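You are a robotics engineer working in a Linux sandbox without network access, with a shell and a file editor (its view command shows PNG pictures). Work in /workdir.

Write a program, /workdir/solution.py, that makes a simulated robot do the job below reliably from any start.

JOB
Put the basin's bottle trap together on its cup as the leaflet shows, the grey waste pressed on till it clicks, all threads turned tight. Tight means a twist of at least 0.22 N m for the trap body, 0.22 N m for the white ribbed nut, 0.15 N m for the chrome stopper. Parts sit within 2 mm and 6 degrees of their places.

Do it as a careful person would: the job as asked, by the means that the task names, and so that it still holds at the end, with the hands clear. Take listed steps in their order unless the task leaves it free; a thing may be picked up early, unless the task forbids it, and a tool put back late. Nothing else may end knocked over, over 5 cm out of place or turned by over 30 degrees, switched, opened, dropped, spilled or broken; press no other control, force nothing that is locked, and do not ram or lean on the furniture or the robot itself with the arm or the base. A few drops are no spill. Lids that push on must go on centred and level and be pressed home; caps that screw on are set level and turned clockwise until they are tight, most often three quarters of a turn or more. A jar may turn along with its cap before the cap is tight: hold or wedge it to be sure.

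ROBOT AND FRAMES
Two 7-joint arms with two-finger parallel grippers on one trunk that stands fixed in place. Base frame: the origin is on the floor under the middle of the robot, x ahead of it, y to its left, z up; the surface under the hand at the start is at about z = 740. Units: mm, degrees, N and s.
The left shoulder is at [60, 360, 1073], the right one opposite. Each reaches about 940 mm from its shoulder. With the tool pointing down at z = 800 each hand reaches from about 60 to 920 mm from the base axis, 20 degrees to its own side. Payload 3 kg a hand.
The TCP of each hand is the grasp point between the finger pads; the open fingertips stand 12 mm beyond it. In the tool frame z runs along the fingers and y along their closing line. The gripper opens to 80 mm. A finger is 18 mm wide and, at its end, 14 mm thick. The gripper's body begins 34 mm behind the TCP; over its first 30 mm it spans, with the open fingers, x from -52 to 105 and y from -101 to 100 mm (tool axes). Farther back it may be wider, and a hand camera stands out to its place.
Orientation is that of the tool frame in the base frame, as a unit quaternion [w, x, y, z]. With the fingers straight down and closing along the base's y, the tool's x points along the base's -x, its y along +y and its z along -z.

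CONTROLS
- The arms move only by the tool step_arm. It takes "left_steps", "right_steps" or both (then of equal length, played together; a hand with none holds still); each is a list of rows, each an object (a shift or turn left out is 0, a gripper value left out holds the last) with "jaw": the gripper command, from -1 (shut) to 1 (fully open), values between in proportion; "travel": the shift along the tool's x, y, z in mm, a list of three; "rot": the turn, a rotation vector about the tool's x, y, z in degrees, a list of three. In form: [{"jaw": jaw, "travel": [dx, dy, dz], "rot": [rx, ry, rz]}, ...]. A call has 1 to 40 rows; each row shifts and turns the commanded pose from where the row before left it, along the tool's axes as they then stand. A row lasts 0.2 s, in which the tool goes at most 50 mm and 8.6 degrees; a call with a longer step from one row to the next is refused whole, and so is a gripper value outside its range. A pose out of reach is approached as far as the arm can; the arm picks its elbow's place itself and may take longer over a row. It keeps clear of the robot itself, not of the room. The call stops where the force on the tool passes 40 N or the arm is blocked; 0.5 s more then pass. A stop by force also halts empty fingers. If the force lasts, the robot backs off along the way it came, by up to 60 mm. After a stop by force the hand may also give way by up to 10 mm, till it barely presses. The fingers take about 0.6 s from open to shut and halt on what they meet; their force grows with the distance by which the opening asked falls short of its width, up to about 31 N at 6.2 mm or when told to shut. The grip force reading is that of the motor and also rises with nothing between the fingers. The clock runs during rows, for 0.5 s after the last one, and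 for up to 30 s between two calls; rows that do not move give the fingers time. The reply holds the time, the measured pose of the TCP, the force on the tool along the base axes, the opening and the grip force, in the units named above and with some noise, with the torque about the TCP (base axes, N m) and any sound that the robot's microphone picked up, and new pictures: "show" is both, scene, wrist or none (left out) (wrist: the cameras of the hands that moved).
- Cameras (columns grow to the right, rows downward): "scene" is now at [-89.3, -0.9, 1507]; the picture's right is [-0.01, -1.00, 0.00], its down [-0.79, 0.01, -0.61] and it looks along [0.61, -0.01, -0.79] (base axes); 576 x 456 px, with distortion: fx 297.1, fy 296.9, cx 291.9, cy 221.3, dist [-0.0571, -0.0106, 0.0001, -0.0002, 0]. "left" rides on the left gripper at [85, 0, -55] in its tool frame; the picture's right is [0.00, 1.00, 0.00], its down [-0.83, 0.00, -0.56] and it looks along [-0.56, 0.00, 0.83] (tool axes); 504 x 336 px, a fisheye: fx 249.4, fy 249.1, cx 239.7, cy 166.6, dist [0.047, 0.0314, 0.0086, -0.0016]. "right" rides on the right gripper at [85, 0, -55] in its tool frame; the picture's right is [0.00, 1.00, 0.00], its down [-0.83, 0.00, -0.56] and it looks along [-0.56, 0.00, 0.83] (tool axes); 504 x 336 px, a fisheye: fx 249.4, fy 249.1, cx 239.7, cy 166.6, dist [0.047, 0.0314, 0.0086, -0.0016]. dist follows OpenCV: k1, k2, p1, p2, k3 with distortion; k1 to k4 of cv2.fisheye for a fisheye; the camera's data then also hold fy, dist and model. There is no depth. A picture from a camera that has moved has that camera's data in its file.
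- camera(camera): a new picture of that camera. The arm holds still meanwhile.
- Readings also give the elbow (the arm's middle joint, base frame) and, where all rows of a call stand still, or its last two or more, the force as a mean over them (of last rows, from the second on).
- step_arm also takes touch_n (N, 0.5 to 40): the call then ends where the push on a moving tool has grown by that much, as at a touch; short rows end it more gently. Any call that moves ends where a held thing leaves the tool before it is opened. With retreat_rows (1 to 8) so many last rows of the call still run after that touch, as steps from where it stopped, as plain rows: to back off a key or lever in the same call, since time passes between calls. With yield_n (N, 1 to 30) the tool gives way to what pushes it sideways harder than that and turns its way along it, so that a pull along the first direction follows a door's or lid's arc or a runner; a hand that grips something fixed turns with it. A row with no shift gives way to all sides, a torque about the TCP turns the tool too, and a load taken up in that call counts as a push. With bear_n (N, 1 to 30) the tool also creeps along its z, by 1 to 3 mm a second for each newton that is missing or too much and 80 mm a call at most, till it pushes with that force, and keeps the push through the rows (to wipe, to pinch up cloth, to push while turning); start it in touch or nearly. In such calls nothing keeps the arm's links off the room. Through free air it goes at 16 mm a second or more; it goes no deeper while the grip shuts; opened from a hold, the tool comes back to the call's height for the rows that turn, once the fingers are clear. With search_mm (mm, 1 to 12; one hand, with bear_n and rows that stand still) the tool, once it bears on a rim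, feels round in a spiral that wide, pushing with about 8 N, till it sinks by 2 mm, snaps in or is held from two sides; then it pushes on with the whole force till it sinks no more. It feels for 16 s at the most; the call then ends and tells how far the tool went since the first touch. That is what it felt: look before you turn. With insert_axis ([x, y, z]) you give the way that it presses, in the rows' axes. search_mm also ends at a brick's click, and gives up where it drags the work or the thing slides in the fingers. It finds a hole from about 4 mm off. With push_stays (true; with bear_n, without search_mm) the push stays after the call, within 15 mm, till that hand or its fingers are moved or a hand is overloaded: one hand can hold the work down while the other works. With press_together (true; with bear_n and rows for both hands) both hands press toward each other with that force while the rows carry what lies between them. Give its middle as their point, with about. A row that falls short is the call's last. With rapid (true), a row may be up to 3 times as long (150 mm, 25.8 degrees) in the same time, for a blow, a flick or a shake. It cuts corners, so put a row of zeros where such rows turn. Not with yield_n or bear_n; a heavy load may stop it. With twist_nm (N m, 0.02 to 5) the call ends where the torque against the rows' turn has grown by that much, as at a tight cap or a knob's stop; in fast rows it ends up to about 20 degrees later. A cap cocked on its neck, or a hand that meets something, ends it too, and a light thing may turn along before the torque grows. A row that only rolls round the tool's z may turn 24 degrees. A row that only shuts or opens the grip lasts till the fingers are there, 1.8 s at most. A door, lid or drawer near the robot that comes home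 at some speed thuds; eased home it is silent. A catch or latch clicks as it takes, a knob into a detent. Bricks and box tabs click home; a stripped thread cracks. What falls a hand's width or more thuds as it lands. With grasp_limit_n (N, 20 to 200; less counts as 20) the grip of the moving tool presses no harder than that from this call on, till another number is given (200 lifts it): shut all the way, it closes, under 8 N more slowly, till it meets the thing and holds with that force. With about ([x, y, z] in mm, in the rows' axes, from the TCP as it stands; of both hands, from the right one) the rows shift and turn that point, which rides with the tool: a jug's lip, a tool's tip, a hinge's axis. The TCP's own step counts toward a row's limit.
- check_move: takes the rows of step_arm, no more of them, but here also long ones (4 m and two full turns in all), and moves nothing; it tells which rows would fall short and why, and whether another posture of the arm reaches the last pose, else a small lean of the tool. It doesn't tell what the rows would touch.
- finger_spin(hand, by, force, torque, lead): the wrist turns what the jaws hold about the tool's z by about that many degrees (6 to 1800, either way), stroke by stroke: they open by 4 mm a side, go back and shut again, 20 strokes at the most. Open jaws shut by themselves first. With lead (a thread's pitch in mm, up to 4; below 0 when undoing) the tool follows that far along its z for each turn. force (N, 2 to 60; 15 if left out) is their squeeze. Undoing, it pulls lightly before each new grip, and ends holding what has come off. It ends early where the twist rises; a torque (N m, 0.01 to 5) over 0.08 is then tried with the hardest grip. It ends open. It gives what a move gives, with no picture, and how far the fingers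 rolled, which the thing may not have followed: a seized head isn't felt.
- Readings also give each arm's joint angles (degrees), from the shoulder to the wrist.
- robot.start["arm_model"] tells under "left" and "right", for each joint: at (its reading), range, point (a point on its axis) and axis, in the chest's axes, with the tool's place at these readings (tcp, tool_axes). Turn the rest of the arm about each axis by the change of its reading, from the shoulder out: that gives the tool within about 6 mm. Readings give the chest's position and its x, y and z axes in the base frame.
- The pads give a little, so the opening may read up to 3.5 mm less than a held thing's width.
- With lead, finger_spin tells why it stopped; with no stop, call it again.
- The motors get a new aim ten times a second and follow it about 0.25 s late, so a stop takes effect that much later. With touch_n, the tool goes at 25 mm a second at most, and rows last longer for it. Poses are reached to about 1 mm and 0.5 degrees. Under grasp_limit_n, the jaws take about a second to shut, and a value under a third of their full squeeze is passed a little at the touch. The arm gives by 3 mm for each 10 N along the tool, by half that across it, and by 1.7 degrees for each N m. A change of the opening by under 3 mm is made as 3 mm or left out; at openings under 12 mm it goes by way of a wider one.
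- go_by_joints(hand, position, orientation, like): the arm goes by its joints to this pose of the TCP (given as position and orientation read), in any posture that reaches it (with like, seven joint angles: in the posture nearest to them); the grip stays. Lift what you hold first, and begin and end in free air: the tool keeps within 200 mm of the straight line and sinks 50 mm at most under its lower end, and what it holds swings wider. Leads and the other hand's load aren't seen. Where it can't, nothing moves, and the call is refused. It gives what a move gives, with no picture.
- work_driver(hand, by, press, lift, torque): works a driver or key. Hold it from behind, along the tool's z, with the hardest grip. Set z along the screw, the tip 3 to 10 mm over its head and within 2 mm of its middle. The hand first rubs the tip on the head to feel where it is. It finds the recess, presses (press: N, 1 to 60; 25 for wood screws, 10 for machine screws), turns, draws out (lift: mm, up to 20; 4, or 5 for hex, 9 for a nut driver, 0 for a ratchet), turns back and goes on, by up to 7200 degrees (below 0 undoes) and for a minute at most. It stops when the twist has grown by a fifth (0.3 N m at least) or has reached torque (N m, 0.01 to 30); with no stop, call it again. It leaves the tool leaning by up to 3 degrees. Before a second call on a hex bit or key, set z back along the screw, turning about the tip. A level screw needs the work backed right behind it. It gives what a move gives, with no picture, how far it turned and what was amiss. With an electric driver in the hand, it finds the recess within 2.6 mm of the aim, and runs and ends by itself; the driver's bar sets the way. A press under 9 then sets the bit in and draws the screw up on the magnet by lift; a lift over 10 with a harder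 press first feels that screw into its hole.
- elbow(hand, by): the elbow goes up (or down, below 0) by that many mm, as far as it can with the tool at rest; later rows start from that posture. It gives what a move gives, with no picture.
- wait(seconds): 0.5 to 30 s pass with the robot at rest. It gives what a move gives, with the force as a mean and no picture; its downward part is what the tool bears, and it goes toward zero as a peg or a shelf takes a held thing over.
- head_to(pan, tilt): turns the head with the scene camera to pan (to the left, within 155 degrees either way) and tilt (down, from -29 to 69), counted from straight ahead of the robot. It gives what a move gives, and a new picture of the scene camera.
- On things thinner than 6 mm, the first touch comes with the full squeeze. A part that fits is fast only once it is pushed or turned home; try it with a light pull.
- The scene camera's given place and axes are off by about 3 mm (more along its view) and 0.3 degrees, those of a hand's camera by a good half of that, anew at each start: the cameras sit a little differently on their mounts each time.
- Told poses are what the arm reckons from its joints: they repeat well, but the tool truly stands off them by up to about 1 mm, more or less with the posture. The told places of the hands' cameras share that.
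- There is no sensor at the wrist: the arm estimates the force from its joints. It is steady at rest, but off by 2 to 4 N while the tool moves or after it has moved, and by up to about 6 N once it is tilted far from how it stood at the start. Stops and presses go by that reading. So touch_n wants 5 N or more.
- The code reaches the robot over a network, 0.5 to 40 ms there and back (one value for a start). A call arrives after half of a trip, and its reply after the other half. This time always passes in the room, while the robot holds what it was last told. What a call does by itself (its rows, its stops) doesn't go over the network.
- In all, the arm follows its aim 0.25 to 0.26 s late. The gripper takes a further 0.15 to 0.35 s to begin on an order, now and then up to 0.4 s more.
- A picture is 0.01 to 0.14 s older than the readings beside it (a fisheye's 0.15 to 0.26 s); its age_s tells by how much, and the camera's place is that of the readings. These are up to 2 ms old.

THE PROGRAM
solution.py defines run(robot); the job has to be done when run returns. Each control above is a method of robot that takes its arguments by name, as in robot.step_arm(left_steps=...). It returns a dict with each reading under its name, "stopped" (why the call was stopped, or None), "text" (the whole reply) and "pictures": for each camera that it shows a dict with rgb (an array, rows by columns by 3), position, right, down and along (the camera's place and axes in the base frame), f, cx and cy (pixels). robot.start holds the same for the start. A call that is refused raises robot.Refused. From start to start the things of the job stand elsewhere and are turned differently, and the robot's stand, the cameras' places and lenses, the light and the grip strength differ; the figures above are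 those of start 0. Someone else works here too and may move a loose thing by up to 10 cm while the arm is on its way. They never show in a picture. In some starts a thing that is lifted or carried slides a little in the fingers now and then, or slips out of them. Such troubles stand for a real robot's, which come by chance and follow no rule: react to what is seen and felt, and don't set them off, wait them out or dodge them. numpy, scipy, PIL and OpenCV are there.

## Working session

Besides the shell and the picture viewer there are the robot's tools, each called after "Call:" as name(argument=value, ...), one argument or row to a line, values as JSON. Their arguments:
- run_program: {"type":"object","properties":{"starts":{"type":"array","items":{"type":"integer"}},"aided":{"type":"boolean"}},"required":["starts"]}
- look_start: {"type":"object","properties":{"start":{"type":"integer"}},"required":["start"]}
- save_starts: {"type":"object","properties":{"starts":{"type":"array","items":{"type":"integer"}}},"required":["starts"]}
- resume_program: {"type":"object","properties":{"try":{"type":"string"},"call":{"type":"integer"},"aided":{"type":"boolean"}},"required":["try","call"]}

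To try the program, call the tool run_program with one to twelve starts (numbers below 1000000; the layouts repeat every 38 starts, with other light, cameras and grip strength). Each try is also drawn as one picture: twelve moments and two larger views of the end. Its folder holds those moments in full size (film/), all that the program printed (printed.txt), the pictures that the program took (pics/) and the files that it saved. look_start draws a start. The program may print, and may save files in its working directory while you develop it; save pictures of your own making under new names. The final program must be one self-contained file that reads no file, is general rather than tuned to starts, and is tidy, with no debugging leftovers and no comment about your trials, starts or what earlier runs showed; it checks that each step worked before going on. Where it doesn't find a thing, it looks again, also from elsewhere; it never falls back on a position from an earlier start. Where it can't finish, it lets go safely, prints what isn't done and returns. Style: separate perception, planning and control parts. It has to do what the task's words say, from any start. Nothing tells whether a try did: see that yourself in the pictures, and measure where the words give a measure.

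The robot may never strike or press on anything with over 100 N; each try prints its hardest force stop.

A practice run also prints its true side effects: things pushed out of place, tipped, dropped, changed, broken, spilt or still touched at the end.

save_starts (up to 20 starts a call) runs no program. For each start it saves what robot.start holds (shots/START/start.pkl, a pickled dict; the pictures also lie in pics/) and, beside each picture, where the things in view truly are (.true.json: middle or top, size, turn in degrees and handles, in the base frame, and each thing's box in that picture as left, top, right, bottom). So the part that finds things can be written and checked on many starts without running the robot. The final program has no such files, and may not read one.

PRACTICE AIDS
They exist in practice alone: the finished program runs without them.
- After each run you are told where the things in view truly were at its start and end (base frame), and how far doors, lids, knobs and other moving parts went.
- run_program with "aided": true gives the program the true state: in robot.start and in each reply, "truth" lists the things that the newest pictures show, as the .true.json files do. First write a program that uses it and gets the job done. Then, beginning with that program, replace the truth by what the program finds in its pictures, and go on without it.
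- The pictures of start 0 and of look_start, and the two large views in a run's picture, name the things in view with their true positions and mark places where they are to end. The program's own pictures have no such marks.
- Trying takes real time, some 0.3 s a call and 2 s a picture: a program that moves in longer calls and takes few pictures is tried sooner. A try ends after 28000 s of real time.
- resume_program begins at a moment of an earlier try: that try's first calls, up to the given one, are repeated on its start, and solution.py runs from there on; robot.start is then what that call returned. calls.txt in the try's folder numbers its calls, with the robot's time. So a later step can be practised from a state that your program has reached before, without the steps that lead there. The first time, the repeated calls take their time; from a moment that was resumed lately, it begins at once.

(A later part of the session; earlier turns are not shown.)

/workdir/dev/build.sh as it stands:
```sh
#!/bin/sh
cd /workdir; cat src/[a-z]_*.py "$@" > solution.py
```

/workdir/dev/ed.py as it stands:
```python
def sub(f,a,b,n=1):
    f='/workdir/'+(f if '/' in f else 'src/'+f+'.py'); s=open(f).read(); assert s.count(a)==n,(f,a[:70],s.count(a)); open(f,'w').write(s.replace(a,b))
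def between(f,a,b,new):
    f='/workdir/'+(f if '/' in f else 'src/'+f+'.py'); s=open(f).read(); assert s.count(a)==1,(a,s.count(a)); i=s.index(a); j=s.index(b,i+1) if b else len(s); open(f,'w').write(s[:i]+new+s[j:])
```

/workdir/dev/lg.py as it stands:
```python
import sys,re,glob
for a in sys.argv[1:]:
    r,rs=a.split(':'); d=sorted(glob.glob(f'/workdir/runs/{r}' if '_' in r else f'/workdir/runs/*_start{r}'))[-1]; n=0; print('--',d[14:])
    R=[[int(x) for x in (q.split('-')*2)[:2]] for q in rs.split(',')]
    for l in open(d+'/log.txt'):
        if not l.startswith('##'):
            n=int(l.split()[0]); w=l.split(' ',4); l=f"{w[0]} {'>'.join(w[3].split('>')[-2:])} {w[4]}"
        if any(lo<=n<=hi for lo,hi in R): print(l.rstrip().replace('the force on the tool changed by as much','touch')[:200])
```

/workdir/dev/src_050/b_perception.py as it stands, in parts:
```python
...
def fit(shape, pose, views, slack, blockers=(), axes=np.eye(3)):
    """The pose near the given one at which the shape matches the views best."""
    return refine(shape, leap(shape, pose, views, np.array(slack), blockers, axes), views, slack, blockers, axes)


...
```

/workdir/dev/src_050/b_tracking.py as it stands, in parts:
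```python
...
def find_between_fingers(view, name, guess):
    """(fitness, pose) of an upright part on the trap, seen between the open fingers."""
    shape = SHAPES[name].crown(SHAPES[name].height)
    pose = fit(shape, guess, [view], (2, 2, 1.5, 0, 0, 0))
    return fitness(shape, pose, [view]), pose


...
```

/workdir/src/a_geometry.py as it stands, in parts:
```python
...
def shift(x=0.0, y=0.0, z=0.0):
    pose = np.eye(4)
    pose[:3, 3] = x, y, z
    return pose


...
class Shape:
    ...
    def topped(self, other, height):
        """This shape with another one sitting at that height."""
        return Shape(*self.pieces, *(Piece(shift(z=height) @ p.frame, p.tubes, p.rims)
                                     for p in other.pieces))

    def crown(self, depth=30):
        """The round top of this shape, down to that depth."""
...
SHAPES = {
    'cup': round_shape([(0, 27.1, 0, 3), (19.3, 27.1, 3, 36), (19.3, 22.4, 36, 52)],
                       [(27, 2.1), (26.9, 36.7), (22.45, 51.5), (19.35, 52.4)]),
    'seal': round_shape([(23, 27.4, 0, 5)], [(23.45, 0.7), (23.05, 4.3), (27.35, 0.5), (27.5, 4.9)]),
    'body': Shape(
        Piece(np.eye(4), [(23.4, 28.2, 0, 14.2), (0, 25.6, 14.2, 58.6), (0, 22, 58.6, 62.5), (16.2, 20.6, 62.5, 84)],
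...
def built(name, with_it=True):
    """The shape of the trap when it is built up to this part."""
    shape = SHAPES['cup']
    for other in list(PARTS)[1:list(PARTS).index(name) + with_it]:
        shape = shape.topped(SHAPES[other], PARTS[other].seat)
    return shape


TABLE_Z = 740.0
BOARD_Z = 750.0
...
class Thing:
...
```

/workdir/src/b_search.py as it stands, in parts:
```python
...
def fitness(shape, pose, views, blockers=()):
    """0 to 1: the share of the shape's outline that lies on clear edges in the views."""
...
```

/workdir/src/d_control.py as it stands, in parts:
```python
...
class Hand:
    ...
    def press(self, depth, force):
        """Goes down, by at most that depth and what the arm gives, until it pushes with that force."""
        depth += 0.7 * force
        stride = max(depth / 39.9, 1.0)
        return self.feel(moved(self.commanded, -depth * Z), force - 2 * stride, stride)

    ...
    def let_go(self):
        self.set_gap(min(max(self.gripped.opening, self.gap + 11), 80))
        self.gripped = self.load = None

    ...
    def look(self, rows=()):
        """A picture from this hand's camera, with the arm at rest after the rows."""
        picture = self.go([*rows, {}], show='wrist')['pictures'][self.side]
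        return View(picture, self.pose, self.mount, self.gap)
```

```bash
cd /workdir && export OMP_NUM_THREADS=1 OPENBLAS_NUM_THREADS=1 && PYTHONPATH=dev python - <<'E'
from ed import sub, between
between('b_tracking','def find_between_fingers','def find_ring_slant','''def find_between_fingers(view, name, height):
    """(score, pose) of an upright part that sits about that high on the trap, seen between the open fingers."""
    shape, below = SHAPES[name].crown(SHAPES[name].height), built(name, False)
    whole = below.topped(shape, height)
    top = whole.crown(whole.height - height + 60)
    trap = Thing(below, fit(top, shift(*view.tool[:2, 3], BOARD_Z), [view], (3, 3, 0, 0, 0, 0)))
    pose = fit(shape, trap.pose @ shift(z=height), [view], (1, 0.5, 1.5, 0, 0, 0), [trap])
    return (fitness(top, trap.pose, [view]) + fitness(shape, pose, [view], [trap])) / 2, pose


''')
sub('e_job',"find_between_fingers(hand.look(), name, shift(*hand.pose[:2, 3], BOARD_Z + height))","find_between_fingers(hand.look(), name, height)")
sub('e_job',"ATTEMPTS = 4","ATTEMPTS = 8")
sub('e_job',"""                    hand.press(hand.pose[2, 3] - TABLE_Z, 25.0)
                    hand.let_go()
""","""                    hand.press(hand.pose[2, 3] - TABLE_Z, 25.0)
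                if hand.gripped:
                    hand.let_go()
""")
E
grep -n "find_between" dev/t_sim.py; sh dev/build.sh dev/dbg.py && python -c "import solution" && cp -r src dev/src_051
```

```text
(no output)
```

Call:
run_program(
  starts=[3,6,23,26,19,4,7,9,1,5,8,11],
  aided=true,
)

```text
start 3: the program ran to its end; ended at 1425 s after 736 calls; force stops 0; side effects: none; picture: runs/051_start3/film.png
truly, at the start (base frame, mm): trap cup middle [477.0, 63.0, 776.0], turned 126.0 degrees; red seal middle [483.0, 271.0, 760.0], turned -87.0 degrees; chrome pipe middle [590.0, 284.0, 796.0], turned -17.0 degrees; blue washer middle [650.0, -215.0, 750.0], turned -25.0 degrees; black gasket middle [646.0, -131.0, 761.0], turned -87.0 degrees; chrome strainer middle [672.0, 207.0, 756.0], turned -124.0 degrees; trap body middle [672.0, 373.0, 775.0], turned 105.0 degrees; white ribbed nut middle [450.0, 153.0, 761.0], turned -61.0 degrees; grey waste middle [679.0, 92.0, 775.0], turned -130.0 degrees; chrome stopper middle [472.0, 402.0, 762.0], turned -126.0 degrees; trap parts board middle [562.0, 125.0, 749.0], turned -87.0 degrees; trap leaflet middle [858.0, 91.0, 873.0], turned -85.0 degrees
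truly, at the end (base frame, mm): trap cup middle [503.0, 16.0, 776.0], turned -131.0 degrees; red seal middle [503.0, 17.0, 788.0], turned 52.0 degrees; chrome pipe middle [503.0, 16.0, 877.0], turned -169.0 degrees; black gasket middle [502.0, 16.0, 937.0], turned 65.0 degrees; chrome strainer middle [503.0, 15.0, 938.0], turned 16.0 degrees; trap body middle [506.0, 1.0, 833.0], turned -77.0 degrees; white ribbed nut middle [503.0, 16.0, 877.0], turned 4.0 degrees; grey waste middle [503.0, 16.0, 930.0], turned 137.0 degrees; chrome stopper middle [503.0, 16.0, 956.0], turned -14.0 degrees
726 While fitting the chrome stopper: there is no free way for the right hand.
727 While fitting the chrome stopper: there is no free way for the right hand.
728 While fitting the chrome stopper: there is no free way for the right hand.
729 While fitting the chrome stopper: there is no free way for the right hand.
730 While fitting the chrome stopper: there is no free way for the right hand.
731 While fitting the chrome stopper: there is no free way for the right hand.
732 While fitting the chrome stopper: there is no free way for the right hand.
733 While fitting the chrome stopper: there is no free way for the right hand.
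734 Stopped, because the chrome stopper could not be fitted. Not fitted: chrome stopper.
736 While withdrawing: there is no free way for the right hand.
calls 736 pictures 133 cpu 146

start 6: the program ran to its end; ended at 1466 s after 805 calls; force stops 0; side effects: none; picture: runs/051_start6/film.png
truly, at the start (base frame, mm): trap cup middle [641.0, 31.0, 776.0], turned 13.0 degrees; red seal middle [640.0, 172.0, 760.0], turned -89.0 degrees; chrome pipe middle [819.0, 146.0, 796.0], turned 53.0 degrees; blue washer middle [875.0, -272.0, 750.0], turned -170.0 degrees; black gasket middle [790.0, -234.0, 761.0], turned -89.0 degrees; chrome strainer middle [785.0, 328.0, 756.0], turned -97.0 degrees; trap body middle [866.0, 58.0, 768.0], turned -160.0 degrees; white ribbed nut middle [640.0, 337.0, 761.0], turned 68.0 degrees; grey waste middle [587.0, -200.0, 775.0], turned -28.0 degrees; chrome stopper middle [668.0, -183.0, 762.0], turned 48.0 degrees; trap parts board middle [713.0, 24.0, 749.0], turned -89.0 degrees; trap leaflet middle [1035.0, 184.0, 873.0], turned -88.0 degrees
truly, at the end (base frame, mm): trap cup middle [691.0, 9.0, 776.0], turned 36.0 degrees; chrome pipe middle [691.0, 8.0, 877.0], turned -100.0 degrees; black gasket middle [691.0, 8.0, 937.0], turned 149.0 degrees; chrome strainer middle [690.0, 8.0, 938.0], turned 73.0 degrees; trap body middle [678.0, 0.0, 833.0], turned -147.0 degrees; white ribbed nut middle [691.0, 9.0, 877.0], turned 141.0 degrees; grey waste middle [691.0, 9.0, 930.0], turned 139.0 degrees; chrome stopper middle [691.0, 9.0, 956.0], turned 62.0 degrees
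803 The trap is put together.
calls 805 pictures 138 cpu 133

start 23: the program ran to its end; ended at 630 s after 325 calls; force stops 0; side effects: none; picture: runs/051_start23/film.png
truly, at the start (base frame, mm): trap cup middle [545.0, -149.0, 776.0], turned -144.0 degrees; red seal middle [533.0, 41.0, 760.0], turned -103.0 degrees; chrome pipe middle [693.0, -63.0, 796.0], turned 80.0 degrees; blue washer middle [393.0, -256.0, 754.0], turned 132.0 degrees; black gasket middle [581.0, -390.0, 761.0], turned -103.0 degrees; chrome strainer middle [623.0, -2.0, 756.0], turned 33.0 degrees; trap body middle [458.0, -88.0, 775.0], turned 3.0 degrees; white ribbed nut middle [501.0, 141.0, 761.0], turned 179.0 degrees; grey waste middle [753.0, -278.0, 761.0], turned 58.0 degrees; chrome stopper middle [445.0, -175.0, 762.0], turned -149.0 degrees; trap parts board middle [569.0, -121.0, 749.0], turned -103.0 degrees
truly, at the end (base frame, mm): trap cup middle [570.0, -187.0, 776.0], turned 24.0 degrees; red seal middle [569.0, -186.0, 788.0], turned 80.0 degrees; chrome pipe middle [570.0, -187.0, 877.0], turned 95.0 degrees; blue washer middle [394.0, -257.0, 755.0], turned 130.0 degrees; black gasket middle [581.0, -390.0, 761.0], turned -103.0 degrees; chrome strainer middle [623.0, -3.0, 756.0], turned 33.0 degrees; trap body middle [558.0, -197.0, 833.0], turned -138.0 degrees; white ribbed nut middle [501.0, 141.0, 761.0], turned 179.0 degrees; grey waste middle [753.0, -278.0, 761.0], turned 58.0 degrees; chrome stopper middle [445.0, -175.0, 762.0], turned -148.0 degrees
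311 While fitting the blue washer: there is no free way for the left hand.
312 While fitting the blue washer: there is no room to set the blue washer down.
313 While fitting the blue washer: there is no room to set the blue washer down.
314 While fitting the blue washer: there is no room to set the blue washer down.
315 While fitting the blue washer: there is no room to set the blue washer down.
316 While fitting the blue washer: there is no room to set the blue washer down.
317 While fitting the blue washer: there is no room to set the blue washer down.
318 While fitting the blue washer: there is no room to set the blue washer down.
319 Stopped, because there is no room to set the blue washer down. Not fitted: blue washer, white ribbed nut, grey waste, black gasket, chrome strainer, chrome stopper.
calls 325 pictures 62 cpu 92

start 26: the program ran to its end; ended at 1073 s after 530 calls; force stops 0; side effects: none; picture: runs/051_start26/film.png
truly, at the start (base frame, mm): trap cup middle [460.0, 0.0, 776.0], turned 30.0 degrees; red seal middle [484.0, 212.0, 760.0], turned -87.0 degrees; chrome pipe middle [590.0, 222.0, 796.0], turned -102.0 degrees; blue washer middle [712.0, -42.0, 753.0], turned -35.0 degrees; black gasket middle [645.0, -190.0, 761.0], turned -87.0 degrees; chrome strainer middle [410.0, 293.0, 756.0], turned 161.0 degrees; trap body middle [728.0, 180.0, 767.0], turned 69.0 degrees; white ribbed nut middle [412.0, 383.0, 758.0], turned -116.0 degrees; grey waste middle [486.0, -339.0, 761.0], turned -37.0 degrees; chrome stopper middle [701.0, 303.0, 752.0], turned 65.0 degrees; trap parts board middle [561.0, 66.0, 749.0], turned -87.0 degrees; trap leaflet middle [942.0, 143.0, 873.0], turned -89.0 degrees
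truly, at the end (base frame, mm): trap cup middle [551.0, 65.0, 776.0], turned -154.0 degrees; red seal middle [551.0, 66.0, 788.0], turned 131.0 degrees; chrome pipe middle [551.0, 65.0, 877.0], turned -95.0 degrees; black gasket middle [645.0, -190.0, 761.0], turned -87.0 degrees; chrome strainer middle [410.0, 293.0, 756.0], turned 161.0 degrees; trap body middle [565.0, 72.0, 833.0], turned 27.0 degrees; white ribbed nut middle [551.0, 65.0, 877.0], turned 156.0 degrees; grey waste middle [488.0, -341.0, 761.0], turned -37.0 degrees; chrome stopper middle [701.0, 303.0, 752.0], turned 65.0 degrees
147 While fitting the trap body: go_by_joints was refused: it found no way there; nothing moved.
517 While fitting the grey waste: there is no room to set the grey waste down.
518 While fitting the grey waste: there is no room to set the grey waste down.
519 While fitting the grey waste: there is no room to set the grey waste down.
520 While fitting the grey waste: there is no room to set the grey waste down.
521 While fitting the grey waste: there is no room to set the grey waste down.
522 While fitting the grey waste: there is no room to set the grey waste down.
523 While fitting the grey waste: there is no room to set the grey waste down.
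524 While fitting the grey waste: there is no room to set the grey waste down.
525 Stopped, because there is no room to set the grey waste down. Not fitted: grey waste, black gasket, chrome strainer, chrome stopper.
calls 530 pictures 94 cpu 175

start 19: the program ran to its end; ended at 1454 s after 780 calls; force stops 0; side effects: none; picture: runs/051_start19/film.png
truly, at the start (base frame, mm): trap cup middle [507.0, -123.0, 776.0], turned -65.0 degrees; red seal middle [500.0, 5.0, 760.0], turned -101.0 degrees; chrome pipe middle [428.0, -410.0, 796.0], turned -110.0 degrees; blue washer middle [389.0, -465.0, 754.0], turned 130.0 degrees; black gasket middle [560.0, -424.0, 761.0], turned -101.0 degrees; chrome strainer middle [618.0, 51.0, 756.0], turned 163.0 degrees; trap body middle [678.0, -208.0, 771.0], turned -69.0 degrees; white ribbed nut middle [418.0, 48.0, 757.0], turned -51.0 degrees; grey waste middle [501.0, -294.0, 775.0], turned 167.0 degrees; chrome stopper middle [421.0, -169.0, 762.0], turned -117.0 degrees; trap parts board middle [541.0, -156.0, 749.0], turned -101.0 degrees; trap leaflet middle [906.0, -260.0, 873.0], turned -119.0 degrees
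truly, at the end (base frame, mm): trap cup middle [572.0, -121.0, 776.0], turned -65.0 degrees; red seal middle [573.0, -120.0, 788.0], turned -127.0 degrees; chrome pipe middle [572.0, -121.0, 877.0], turned 113.0 degrees; black gasket middle [572.0, -121.0, 937.0], turned 53.0 degrees; chrome strainer middle [572.0, -120.0, 938.0], turned 9.0 degrees; trap body middle [583.0, -110.0, 833.0], turned 44.0 degrees; white ribbed nut middle [572.0, -121.0, 877.0], turned -117.0 degrees; grey waste middle [572.0, -121.0, 930.0], turned -132.0 degrees; chrome stopper middle [572.0, -121.0, 956.0], turned 133.0 degrees
144 While fitting the trap body: the right hand was stopped: stopped in row 6 (right hand): the held thing left the tool; the commanded pose is now the measured one.
777 The trap is put together.
calls 780 pictures 145 cpu 145

start 4: the program ran to its end; ended at 1391 s after 759 calls; force stops 0; side effects: none; picture: runs/051_start4/film.png
truly, at the start (base frame, mm): trap cup middle [612.0, 92.0, 776.0], turned -123.0 degrees; red seal middle [517.0, 219.0, 760.0], turned -83.0 degrees; chrome pipe middle [778.0, -32.0, 786.0], turned 78.0 degrees; blue washer middle [743.0, 82.0, 754.0], turned -72.0 degrees; black gasket middle [708.0, -170.0, 761.0], turned -83.0 degrees; chrome strainer middle [464.0, 30.0, 753.0], turned -9.0 degrees; trap body middle [581.0, 321.0, 775.0], turned 101.0 degrees; white ribbed nut middle [437.0, 396.0, 757.0], turned 26.0 degrees; grey waste middle [550.0, -187.0, 775.0], turned 150.0 degrees; chrome stopper middle [666.0, -11.0, 762.0], turned -123.0 degrees; trap parts board middle [606.0, 79.0, 749.0], turned -83.0 degrees
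truly, at the end (base frame, mm): trap cup middle [582.0, 119.0, 776.0], turned -111.0 degrees; red seal middle [582.0, 120.0, 788.0], turned -62.0 degrees; chrome pipe middle [582.0, 119.0, 877.0], turned 46.0 degrees; black gasket middle [582.0, 120.0, 937.0], turned 93.0 degrees; chrome strainer middle [582.0, 119.0, 938.0], turned -11.0 degrees; trap body middle [568.0, 114.0, 833.0], turned -160.0 degrees; white ribbed nut middle [582.0, 119.0, 877.0], turned -54.0 degrees; grey waste middle [582.0, 119.0, 930.0], turned -22.0 degrees; chrome stopper middle [582.0, 119.0, 956.0], turned 71.0 degrees
69 While fitting the red seal: the left hand was stopped: stopped in row 5 (left hand): the held thing left the tool; the commanded pose is now the measured one.
341 While fitting the white ribbed nut: the left hand was stopped: stopped in row 5 (left hand): the held thing left the tool; the commanded pose is now the measured one.
429 While fitting the white ribbed nut: go_by_joints was refused: it found no way there; nothing moved.
757 The trap is put together.
calls 759 pictures 136 cpu 124

start 7: the program ran to its end; ended at 1277 s after 718 calls; force stops 0; side effects: none; picture: runs/051_start7/film.png
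truly, at the start (base frame, mm): trap cup middle [659.0, -43.0, 776.0], turned 99.0 degrees; red seal middle [604.0, 65.0, 760.0], turned -91.0 degrees; chrome pipe middle [632.0, -239.0, 796.0], turned -38.0 degrees; blue washer middle [730.0, -45.0, 754.0], turned 66.0 degrees; black gasket middle [736.0, -347.0, 761.0], turned -91.0 degrees; chrome strainer middle [827.0, -280.0, 747.0], turned 143.0 degrees; trap body middle [641.0, 236.0, 774.0], turned -29.0 degrees; white ribbed nut middle [526.0, 75.0, 759.0], turned -91.0 degrees; grey waste middle [558.0, -378.0, 775.0], turned -87.0 degrees; chrome stopper middle [570.0, -200.0, 762.0], turned 30.0 degrees
truly, at the end (base frame, mm): trap cup middle [595.0, -59.0, 776.0], turned 11.0 degrees; red seal middle [595.0, -60.0, 788.0], turned -155.0 degrees; chrome pipe middle [595.0, -59.0, 877.0], turned -152.0 degrees; blue washer middle [595.0, -59.0, 879.0], turned 0.0 degrees; black gasket middle [595.0, -59.0, 937.0], turned 30.0 degrees; chrome strainer middle [595.0, -59.0, 938.0], turned -37.0 degrees; trap body middle [608.0, -68.0, 833.0], turned -35.0 degrees; white ribbed nut middle [595.0, -59.0, 877.0], turned 125.0 degrees; grey waste middle [595.0, -59.0, 930.0], turned -33.0 degrees; chrome stopper middle [595.0, -59.0, 956.0], turned -163.0 degrees
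715 The trap is put together.
calls 718 pictures 129 cpu 113

start 9: the program ran to its end; ended at 1721 s after 920 calls; force stops 0; side effects: none; picture: runs/051_start9/film.png
truly, at the start (base frame, mm): trap cup middle [571.0, 76.0, 776.0], turned 141.0 degrees; red seal middle [466.0, 178.0, 760.0], turned -82.0 degrees; chrome pipe middle [726.0, -23.0, 786.0], turned -147.0 degrees; blue washer middle [732.0, -131.0, 751.0], turned 165.0 degrees; black gasket middle [663.0, -208.0, 761.0], turned -82.0 degrees; chrome strainer middle [401.0, 363.0, 751.0], turned -141.0 degrees; trap body middle [609.0, 337.0, 775.0], turned -158.0 degrees; white ribbed nut middle [429.0, 31.0, 761.0], turned -96.0 degrees; grey waste middle [513.0, -258.0, 775.0], turned 5.0 degrees; chrome stopper middle [524.0, 259.0, 762.0], turned -101.0 degrees; trap parts board middle [557.0, 39.0, 749.0], turned -82.0 degrees
truly, at the end (base frame, mm): trap cup middle [564.0, 3.0, 776.0], turned 155.0 degrees; red seal middle [564.0, 3.0, 788.0], turned -33.0 degrees; chrome pipe middle [564.0, 3.0, 877.0], turned 167.0 degrees; black gasket middle [564.0, 3.0, 937.0], turned 178.0 degrees; chrome strainer middle [563.0, 3.0, 938.0], turned -107.0 degrees; trap body middle [571.0, 16.0, 833.0], turned 60.0 degrees; white ribbed nut middle [564.0, 3.0, 877.0], turned -95.0 degrees; grey waste middle [564.0, 3.0, 930.0], turned 133.0 degrees; chrome stopper middle [564.0, 3.0, 956.0], turned -53.0 degrees
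242 While fitting the chrome pipe: the left hand was stopped: stopped in row 6 (left hand): the held thing left the tool; the commanded pose is now the measured one.
321 While fitting the blue washer: the right hand was stopped: stopped in row 7 (right hand): the held thing left the tool; the commanded pose is now the measured one.
519 While fitting the grey waste: the left hand was stopped: stopped in row 5 (left hand): the held thing left the tool; the commanded pose is now the measured one.
541 While fitting the grey waste: the right hand was stopped: stopped in row 15 (right hand): the held thing left the tool; the commanded pose is now the measured one.
717 While fitting the chrome strainer: the left hand was stopped: stopped in row 10 (left hand): the held thing left the tool; the commanded pose is now the measured one.
738 While fitting the chrome strainer: the right hand was stopped: stopped in row 5 (right hand): the held thing left the tool; the commanded pose is now the measured one.
918 The trap is put together.
calls 920 pictures 171 cpu 169

start 1: the program ran to its end; ended at 1484 s after 800 calls; force stops 1, the hardest at 48 N; side effects: none; picture: runs/051_start1/film.png
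truly, at the start (base frame, mm): trap cup middle [614.0, 134.0, 776.0], turned -133.0 degrees; red seal middle [554.0, 245.0, 760.0], turned -79.0 degrees; chrome pipe middle [573.0, -62.0, 796.0], turned 2.0 degrees; blue washer middle [782.0, 224.0, 751.0], turned 52.0 degrees; black gasket middle [766.0, -132.0, 761.0], turned -79.0 degrees; chrome strainer middle [678.0, 248.0, 756.0], turned -45.0 degrees; trap body middle [702.0, 384.0, 775.0], turned 25.0 degrees; white ribbed nut middle [543.0, 448.0, 756.0], turned -41.0 degrees; grey waste middle [833.0, 29.0, 769.0], turned 101.0 degrees; chrome stopper middle [702.0, 131.0, 762.0], turned 26.0 degrees; trap parts board middle [650.0, 110.0, 749.0], turned -79.0 degrees
truly, at the end (base frame, mm): trap cup middle [667.0, -9.0, 776.0], turned 135.0 degrees; red seal middle [667.0, -10.0, 788.0], turned -126.0 degrees; chrome pipe middle [667.0, -9.0, 877.0], turned 112.0 degrees; black gasket middle [666.0, -10.0, 937.0], turned 68.0 degrees; chrome strainer middle [666.0, -9.0, 938.0], turned 1.0 degrees; trap body middle [678.0, -20.0, 833.0], turned -43.0 degrees; white ribbed nut middle [667.0, -9.0, 877.0], turned 88.0 degrees; grey waste middle [667.0, -9.0, 930.0], turned 157.0 degrees; chrome stopper middle [667.0, -9.0, 956.0], turned -78.0 degrees
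798 The trap is put together.
calls 800 pictures 139 cpu 137

start 5: the program ran to its end; ended at 1398 s after 746 calls; force stops 2, the hardest at 40 N; side effects: none; picture: runs/051_start5/film.png
truly, at the start (base frame, mm): trap cup middle [642.0, -154.0, 776.0], turned 148.0 degrees; red seal middle [580.0, -23.0, 760.0], turned -98.0 degrees; chrome pipe middle [766.0, -129.0, 796.0], turned 153.0 degrees; blue washer middle [451.0, -387.0, 751.0], turned -168.0 degrees; black gasket middle [666.0, -448.0, 761.0], turned -98.0 degrees; chrome strainer middle [809.0, 42.0, 752.0], turned 28.0 degrees; trap body middle [486.0, -123.0, 768.0], turned -4.0 degrees; white ribbed nut middle [705.0, 93.0, 761.0], turned 74.0 degrees; grey waste middle [615.0, -353.0, 775.0], turned -131.0 degrees; chrome stopper middle [743.0, -342.0, 762.0], turned 158.0 degrees; trap parts board middle [630.0, -181.0, 749.0], turned -98.0 degrees
truly, at the end (base frame, mm): trap cup middle [618.0, -131.0, 776.0], turned -124.0 degrees; red seal middle [619.0, -130.0, 788.0], turned 9.0 degrees; chrome pipe middle [618.0, -131.0, 877.0], turned 8.0 degrees; black gasket middle [618.0, -131.0, 937.0], turned 83.0 degrees; chrome strainer middle [618.0, -130.0, 938.0], turned 165.0 degrees; trap body middle [624.0, -145.0, 833.0], turned -68.0 degrees; white ribbed nut middle [618.0, -131.0, 877.0], turned 151.0 degrees; grey waste middle [618.0, -131.0, 930.0], turned 83.0 degrees; chrome stopper middle [618.0, -131.0, 956.0], turned -145.0 degrees
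69 While fitting the red seal: the left hand was stopped: stopped in row 1 (left hand): the held thing left the tool; the commanded pose is now the measured one.
281 While fitting the blue washer: the blue washer no longer lies as it did.
743 The trap is put together.
calls 746 pictures 137 cpu 118

start 8: the program ran to its end; ended at 1455 s after 784 calls; force stops 0; side effects: none; picture: runs/051_start8/film.png
truly, at the start (base frame, mm): trap cup middle [456.0, 202.0, 776.0], turned -11.0 degrees; red seal middle [432.0, 307.0, 760.0], turned -74.0 degrees; chrome pipe middle [604.0, 83.0, 796.0], turned -84.0 degrees; blue washer middle [464.0, 14.0, 754.0], turned 34.0 degrees; black gasket middle [682.0, -47.0, 761.0], turned -74.0 degrees; chrome strainer middle [541.0, 337.0, 756.0], turned -100.0 degrees; trap body middle [439.0, 489.0, 772.0], turned 132.0 degrees; white ribbed nut middle [354.0, 290.0, 758.0], turned 142.0 degrees; grey waste middle [555.0, -111.0, 775.0], turned -142.0 degrees; chrome stopper middle [382.0, 413.0, 762.0], turned -45.0 degrees; trap parts board middle [542.0, 183.0, 749.0], turned -74.0 degrees
truly, at the end (base frame, mm): trap cup middle [506.0, 169.0, 776.0], turned 76.0 degrees; red seal middle [505.0, 169.0, 788.0], turned -63.0 degrees; chrome pipe middle [506.0, 169.0, 877.0], turned 26.0 degrees; black gasket middle [505.0, 169.0, 937.0], turned -104.0 degrees; chrome strainer middle [506.0, 169.0, 938.0], turned 0.0 degrees; trap body middle [498.0, 182.0, 833.0], turned 121.0 degrees; white ribbed nut middle [506.0, 169.0, 877.0], turned -120.0 degrees; grey waste middle [506.0, 169.0, 930.0], turned -159.0 degrees; chrome stopper middle [506.0, 169.0, 956.0], turned -100.0 degrees
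317 While fitting the blue washer: the blue washer caught on the rim.
346 While fitting the blue washer: the right hand was stopped: stopped in row 6 (right hand): the held thing left the tool; the commanded pose is now the measured one.
782 The trap is put together.
calls 784 pictures 137 cpu 126

start 11: the program ran to its end; ended at 1813 s after 980 calls; force stops 1, the hardest at 72 N; side effects: none; picture: runs/051_start11/film.png
truly, at the start (base frame, mm): trap cup middle [500.0, 81.0, 776.0], turned -106.0 degrees; red seal middle [455.0, 236.0, 760.0], turned -84.0 degrees; chrome pipe middle [539.0, -16.0, 796.0], turned 144.0 degrees; blue washer middle [629.0, -76.0, 754.0], turned 82.0 degrees; black gasket middle [641.0, -155.0, 761.0], turned -84.0 degrees; chrome strainer middle [644.0, 345.0, 756.0], turned 91.0 degrees; trap body middle [533.0, 382.0, 775.0], turned 87.0 degrees; white ribbed nut middle [386.0, 86.0, 757.0], turned -128.0 degrees; grey waste middle [724.0, -103.0, 770.0], turned 158.0 degrees; chrome stopper middle [622.0, 57.0, 762.0], turned -32.0 degrees; trap parts board middle [542.0, 95.0, 749.0], turned -84.0 degrees
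truly, at the end (base frame, mm): trap cup middle [653.0, 197.0, 776.0], turned -83.0 degrees; red seal middle [653.0, 197.0, 788.0], turned -38.0 degrees; chrome pipe middle [653.0, 197.0, 877.0], turned -3.0 degrees; black gasket middle [653.0, 197.0, 937.0], turned 99.0 degrees; chrome strainer middle [653.0, 197.0, 938.0], turned 83.0 degrees; trap body middle [658.0, 211.0, 833.0], turned 68.0 degrees; white ribbed nut middle [653.0, 197.0, 877.0], turned -126.0 degrees; grey waste middle [653.0, 197.0, 930.0], turned -52.0 degrees; chrome stopper middle [653.0, 197.0, 956.0], turned -164.0 degrees
33 While fitting the trap cup: the left hand was stopped: stopped in row 6 (left hand): the held thing left the tool; the commanded pose is now the measured one.
75 While fitting the red seal: the right hand was stopped: stopped in row 4 (right hand): the held thing left the tool; the commanded pose is now the measured one.
165 While fitting the trap body: the left hand was stopped: stopped in row 1 (left hand): the held thing left the tool; the commanded pose is now the measured one.
193 While fitting the trap body: the left hand was stopped: stopped in row 5 (left hand): the held thing left the tool; the commanded pose is now the measured one.
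364 While fitting the chrome pipe: the right hand cannot get over the trap.
453 While fitting the blue washer: the blue washer caught on the rim.
543 While fitting the white ribbed nut: the right hand cannot get over the trap.
686 While fitting the grey waste: the right hand cannot get over the trap.
977 The trap is put together.
calls 980 pictures 169 cpu 178
```

```bash
cd /workdir; for s in 1 5 11; do echo "== $s"; grep -n "STOP" runs/051_start$s/log.txt | grep -v "changed by as much\|left the tool" | cut -c1-230; done; python dev/lg.py 3:716-727
```

```text
== 1
132:113 199s seal seat>press_down>press>feel l [665.4 -10.5 814.3] F[-1.4 -0.6 5.1] Tz0.21 g36.9/0 q87/-52 STOP the force on the tool passed its limit a
== 5
321:264 508s pipe seat>press_down>press>feel r [615.7 -133.3 935.9] F[-0.5 0.9 2.6] Tz-0.17 g14.5/0 q115/-95 STOP the force on the tool passed its limit a
409:335 634s washer seat>press_down>press>feel r [615.3 -132.5 896.9] F[0.6 -0.1 2.5] Tz-0.12 g34.6/0 q116/-92 STOP the force on the tool passed its limit a
== 11
166:141 256s seal seat>press_down>press>feel l [564.6 180.3 803.1] F[1.4 1.5 0.7] Tz0.05 g46.8/0 q130/-102 STOP the force on the tool passed its limit a
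-- 051_start3
716 tighten>twist l [502.3 15.7 1010.8] F[0.3 -0.5 -2.9] Tz0.15 g35.2/32 q120/-66
##    twist [0.18 0.16]
717 tighten>twist l [502.5 15.5 1010.7] F[-0.2 0.3 -4.5] Tz0.27 g35.2/32 q120/-69
##    twist [0.3  0.19]
718 tighten>twist l [502.1 15.5 1010.7] F[0.7 0.0 -5.3] Tz0.28 g35.2/32 q121/-72
##    twist [0.31 0.24]
719 tighten>twist l [502.3 15.6 1010.8] F[0.6 0.5 -4.5] Tz0.38 g35.2/32 q120/-75
##    twist [0.41 0.34]
720 tighten>twist l [502.5 15.6 1010.7] F[-0.2 1.0 -4.2] Tz0.44 g35.2/32 q120/-78
##    twist [0.47 0.35]
721 tighten>set_gap r [501.2 12.2 819.4] F[1.2 4.9 0.2] Tz-0.24 g79.9/0 q135/-1
722 tighten>move r [435.3 -100.6 819.9] F[0.7 4.2 -1.1] Tz-0.25 g79.9/0 q153/-4
723 rise>move l [502.6 15.7 973.7] F[-1.0 -2.2 -1.3] Tz0.06 g35.2/32 q123/-78
724 press>feel l [502.3 15.7 965.8] F[0.2 -0.9 -1.9] Tz-0.01 g35.2/32 q123/-78 STOP touch
725 let_go>set_gap l [502.4 15.7 965.9] F[0.3 -0.8 0.4] Tz-0.02 g51.1/0 q123/-78
726 rise>move l [502.2 16.2 1021.2] F[-0.2 0.3 -0.4] Tz-0.06 g51.1/0 q120/-78
## While fitting the chrome stopper: there is no free way for the right hand.
727 free_hand>feel r [370.5 -212.4 820.1] F[2.5 3.8 0.3] Tz-0.12 g79.9/0 q162/-10
## BEGIN stopper cpu 140
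## While fitting the chrome stopper: there is no free way for the right hand.
```

```bash
cd /workdir && python dev/lg.py 23:298-313 26:506-518; cat dev/t_sim.py
```

```text
-- 051_start23
298 look_at>look l [526.4 -210.9 987.8] F[-0.4 -2.5 2.0] Tz0.05 g13.8/0 q77/88 |pipe [570, -187] z[831, 923] t0 y95 |cup [570, -187] z[750, 802] t0 y24
## find_trap 0.56 at[ 569.1 -187. ] d[ 0.3 -0.6] yaw -138
##    inspect pipe 0.74 [ 0.1 -0.8 -0.4] 0.7
## BEGIN washer cpu 64
299 swing>take_posture l [393.8 -255.1 927.7] F[0.8 -1.6 -0.9] Tz-0.01 g13.8/0 q90/90
300 swing>move l [393.8 -255.2 847.6] F[1.7 -2.3 1.1] Tz0.13 g13.8/0 q90/89
301 look_at>look l [393.9 -255.2 847.8] F[1.4 -1.2 1.7] Tz0.09 g13.8/0 q90/89 |washer [393, -256] z[736, 771] t29 y132 |cup [570, -187] z[750, 802] t0 y24
302 swing>take_posture l [383.9 -240.2 846.1] F[2.1 -2.6 -2.0] Tz-0.17 g13.8/0 q108/3
303 look_at>look l [384.2 -240.2 845.8] F[2.1 -2.6 -2.0] Tz-0.17 g13.8/0 q108/3 |washer [393, -256] z[736, 771] t29 y132 |cup [570, -187] z[750, 802] t0 y24
## study_part 0.69 at[ 392.8 -255.9  753.7] tilt 29
304 pick>set_gap l [384.1 -240.2 845.8] F[2.2 -2.6 -1.9] Tz-0.17 g16.7/0 q108/3
305 swing>take_posture l [358.2 -266.4 852.0] F[1.4 -2.8 1.6] Tz0.22 g16.7/0 q103/-87
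306 swing>move l [357.7 -266.1 812.1] F[-0.1 -1.9 2.2] Tz0.19 g16.7/0 q102/-84
307 pick>look l [357.7 -265.9 811.8] F[0.0 -1.9 2.2] Tz0.18 g16.7/0 q102/-84 |washer [393, -256] z[736, 771] t29 y132 |cup [570, -187] z[750, 802] t0 y24
308 pick>move l [367.8 -268.3 795.0] F[-0.4 -2.3 0.3] Tz0.17 g16.7/0 q99/-84
309 pick>feel l [383.7 -272.0 764.6] F[-0.7 -2.2 2.7] Tz0.19 g16.7/0 q95/-84
310 grip>set_gap l [383.7 -272.0 764.5] F[-0.7 -2.2 2.7] Tz0.19 g5.4/20 q95/-84
311 pick>look l [383.2 -271.7 818.7] F[2.3 -1.4 -0.3] Tz-0.04 g5.4/20 q99/-88 |washer [393, -255] z[791, 826] t29 y131 |cup [570, -187] z[750, 802] t0 y24
## find_load d[-0.   0.3  0. ] at[ -0.2 -17.2  16.5] lean 0.0 fit 0.71
## While fitting the blue washer: there is no free way for the left hand.
312 rise>move l [384.0 -272.1 874.1] F[1.6 -2.9 -0.6] Tz0.07 g5.4/20 q100/-92
## While fitting the blue washer: there is no room to set the blue washer down.
313 rise>move l [385.2 -272.4 929.7] F[0.7 -2.0 0.5] Tz0.0 g5.4/19 q101/-96
## While fitting the blue washer: there is no room to set the blue washer down.
-- 051_start26
506 swing>move r [508.2 -338.7 862.0] F[0.7 -0.4 1.6] Tz-0.1 g79.6/0 q138/2
507 look_at>look r [508.4 -338.8 862.3] F[0.6 -0.4 1.2] Tz-0.09 g79.6/0 q138/2 |waste [486, -339] z[716, 805] t139 y-37 |cup [551, 65] z[750, 802] t0 y-154
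508 swing>take_posture r [488.9 -340.9 864.7] F[0.8 0.6 0.9] Tz-0.28 g79.6/0 q150/-148
509 look_at>look r [488.9 -340.9 864.6] F[0.8 0.5 0.8] Tz-0.27 g79.6/0 q150/-148 |waste [486, -339] z[716, 805] t139 y-37 |cup [551, 65] z[750, 802] t0 y-154
## study_part 0.38 at[ 485.9 -340.1  761.4] tilt 138
510 pick>set_gap r [488.9 -340.9 864.7] F[0.9 0.5 0.9] Tz-0.27 g70.6/0 q150/-148
511 swing>take_posture r [484.0 -359.4 854.3] F[0.7 0.2 0.1] Tz-0.11 g70.6/0 q150/-125
512 swing>move r [484.6 -359.1 814.3] F[0.4 -0.6 1.1] Tz-0.07 g70.6/0 q148/-132
513 pick>look r [484.5 -359.1 814.3] F[0.5 -0.7 0.9] Tz-0.07 g70.6/0 q148/-132 |waste [486, -339] z[716, 805] t139 y-37 |cup [551, 65] z[750, 802] t0 y-154
514 pick>move r [484.4 -352.8 794.9] F[1.1 -0.6 1.5] Tz-0.01 g70.6/0 q147/-135
515 pick>feel r [486.2 -341.9 762.3] F[0.4 -0.3 1.4] Tz0.01 g70.6/0 q144/-139
516 grip>set_gap r [486.2 -341.9 762.3] F[0.6 -0.3 1.4] Tz0.02 g54.5/29 q144/-139
517 pick>look r [485.6 -341.8 816.9] F[1.5 0.1 -0.8] Tz-0.17 g54.5/29 q148/-130 |waste [486, -340] z[771, 860] t139 y-37 |cup [551, 65] z[750, 802] t0 y-154
## find_load d[0.2 0.  0. ] at[-22.9   0.  -11. ] lean 120.0 fit 0.52
## While fitting the grey waste: there is no room to set the grey waste down.
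518 rise>move r [485.4 -342.1 871.8] F[1.0 -0.7 -1.3] Tz-0.19 g54.5/29 q150/-121
## While fitting the grey waste: there is no room to set the grey waste down.
"""Kinematic dry run of picks, regrips and carries: python dev/t_sim.py SEED DROPS RUN[:part] ..."""
__name__='x'; exec(open('/workdir/dev/t_pick.py').read())
class FH(H):
    bulk=Hand.bulk; setbacks=0; gripped=None
    def park(s):
        if not s.parked:
            g=plan_rest(s.rig.world,s); s.way_to(plan_route,*g); s.pose,s.joints=g; s.gap=80; s.parked=True; s.parked_bulk=s.bulk()
    way_to=Hand.way_to
    def at(s,pose,seed): s.pose=pose; s.joints=s.kinematics.solve(pose[None],seed)[0][0]; s.parked=False
class FR:
    other=Rig.other; choose=Rig.choose
def rig_at(S):
    R=FR(); R.world,_=world_at(S); R.hands=[FH(s,S) for s in('left','right')]
    for h in R.hands: h.rig=R; h.pose,h.joints=plan_rest(R.world,h); h.parked=True; h.parked_bulk=h.bulk()
    return R
def hi(h,path): return round(room_of(lambda p:p[...,2],path,np.c_[carry(h.load.pose,h.load.shape.hull),np.zeros(len(h.load.shape.hull))]).mean()-750)
def dry(R,name,out):
    F=Fitter(R); W=R.world
    for k in range(6):
        if name=='pipe': W.things[name]=with_handy_top(W.things[name])
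        h,p,part=F.choose_grip(name); h.gap=part.opening; h.way_to(plan_route,p.tool@shift(z=-55),p.joints)
        T=W.things.pop(name); h.load=Thing(T.shape,inverse(p.tool)@T.pose); h.gripped=part; h.gap=part.width; h.at(moved(p.tool,55*Z),p.joints)
        out.append(f"t{tilt_of(T.pose):.0f}{h.side[0]}{'' if part is PARTS[name] else 'P'}{lean_of(h.load.pose):.0f}")
        if part is PARTS[name] and lean_of(h.load.pose)<5: break
        p=plan_set_down(W,h,name,*plan_spare_spots(W,h),R.hands)
        if p is None: raise Trouble('no set down')
        out.append('^%d'%hi(h,h.way_to(plan_carry,moved(p.tool,55*Z),p.joints)[0]))
        W.things[name]=Thing(T.shape,p.tool@h.load.pose); h.load=None; h.gap=part.opening; h.at(p.tool@shift(z=-55),p.joints)
    else: raise Trouble('loop')
    if name=='cup':
        p=plan_set_down(W,h,name,*plan_work_spots(W,R.hands))
        if p is None: raise Trouble('no work spot')
        W.things['cup']=Thing(T.shape,shift(*(p.tool@h.load.pose)[:2,3],750)); out.append(str(W.things['cup'].middle[:2].round())); h.at(moved(p.tool,55*Z),p.joints)
    else:
        trap=W.things['cup']; p=plan_over(W,h,trap.shape.height+18,inverse(h.load.pose),WOUND_UP if PARTS[name].pitch else MIDWAY,aside=AIM_ASIDE)
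        if p is None: raise Trouble('no over')
        out.append('^%d'%hi(h,h.way_to(plan_carry,p.tool@shift(-AIM_ASIDE),p.joints)[0])); h.load=None; h.gap=part.opening; trap.shape=built(name)
        h.at(placed(p.tool,trap.pose[:3,3]+(part.seat+part.grip+55)*Z),p.joints)
    h.load=None
def attempt(R,name):
    out=[]; t=time.process_time()
    try: dry(R,name,out); ok=True
    except Trouble as e: out.append('FAIL '+str(e)); ok=False
    return ok,f"{name} {' '.join(out)} ({time.process_time()-t:.0f}s)"
if len(sys.argv)>3:
  rng=np.random.default_rng(int(sys.argv[1]))
  for r in sys.argv[3:]:
    r,_,only=r.partition(':'); A=pickle.load(open(pics.run_dir(r)+'/states.pkl','rb'))
    if only:
        S=next(S for S in A.values() if S['part']==only); print(r,attempt(rig_at(S),only)[1],flush=True)
    else:
        R=rig_at(A[min(A)]); line=[]
        for name in PARTS:
            ok,txt=attempt(R,name); line.append(txt)
            if not ok: break
        print(r,' | '.join(line),flush=True)
```

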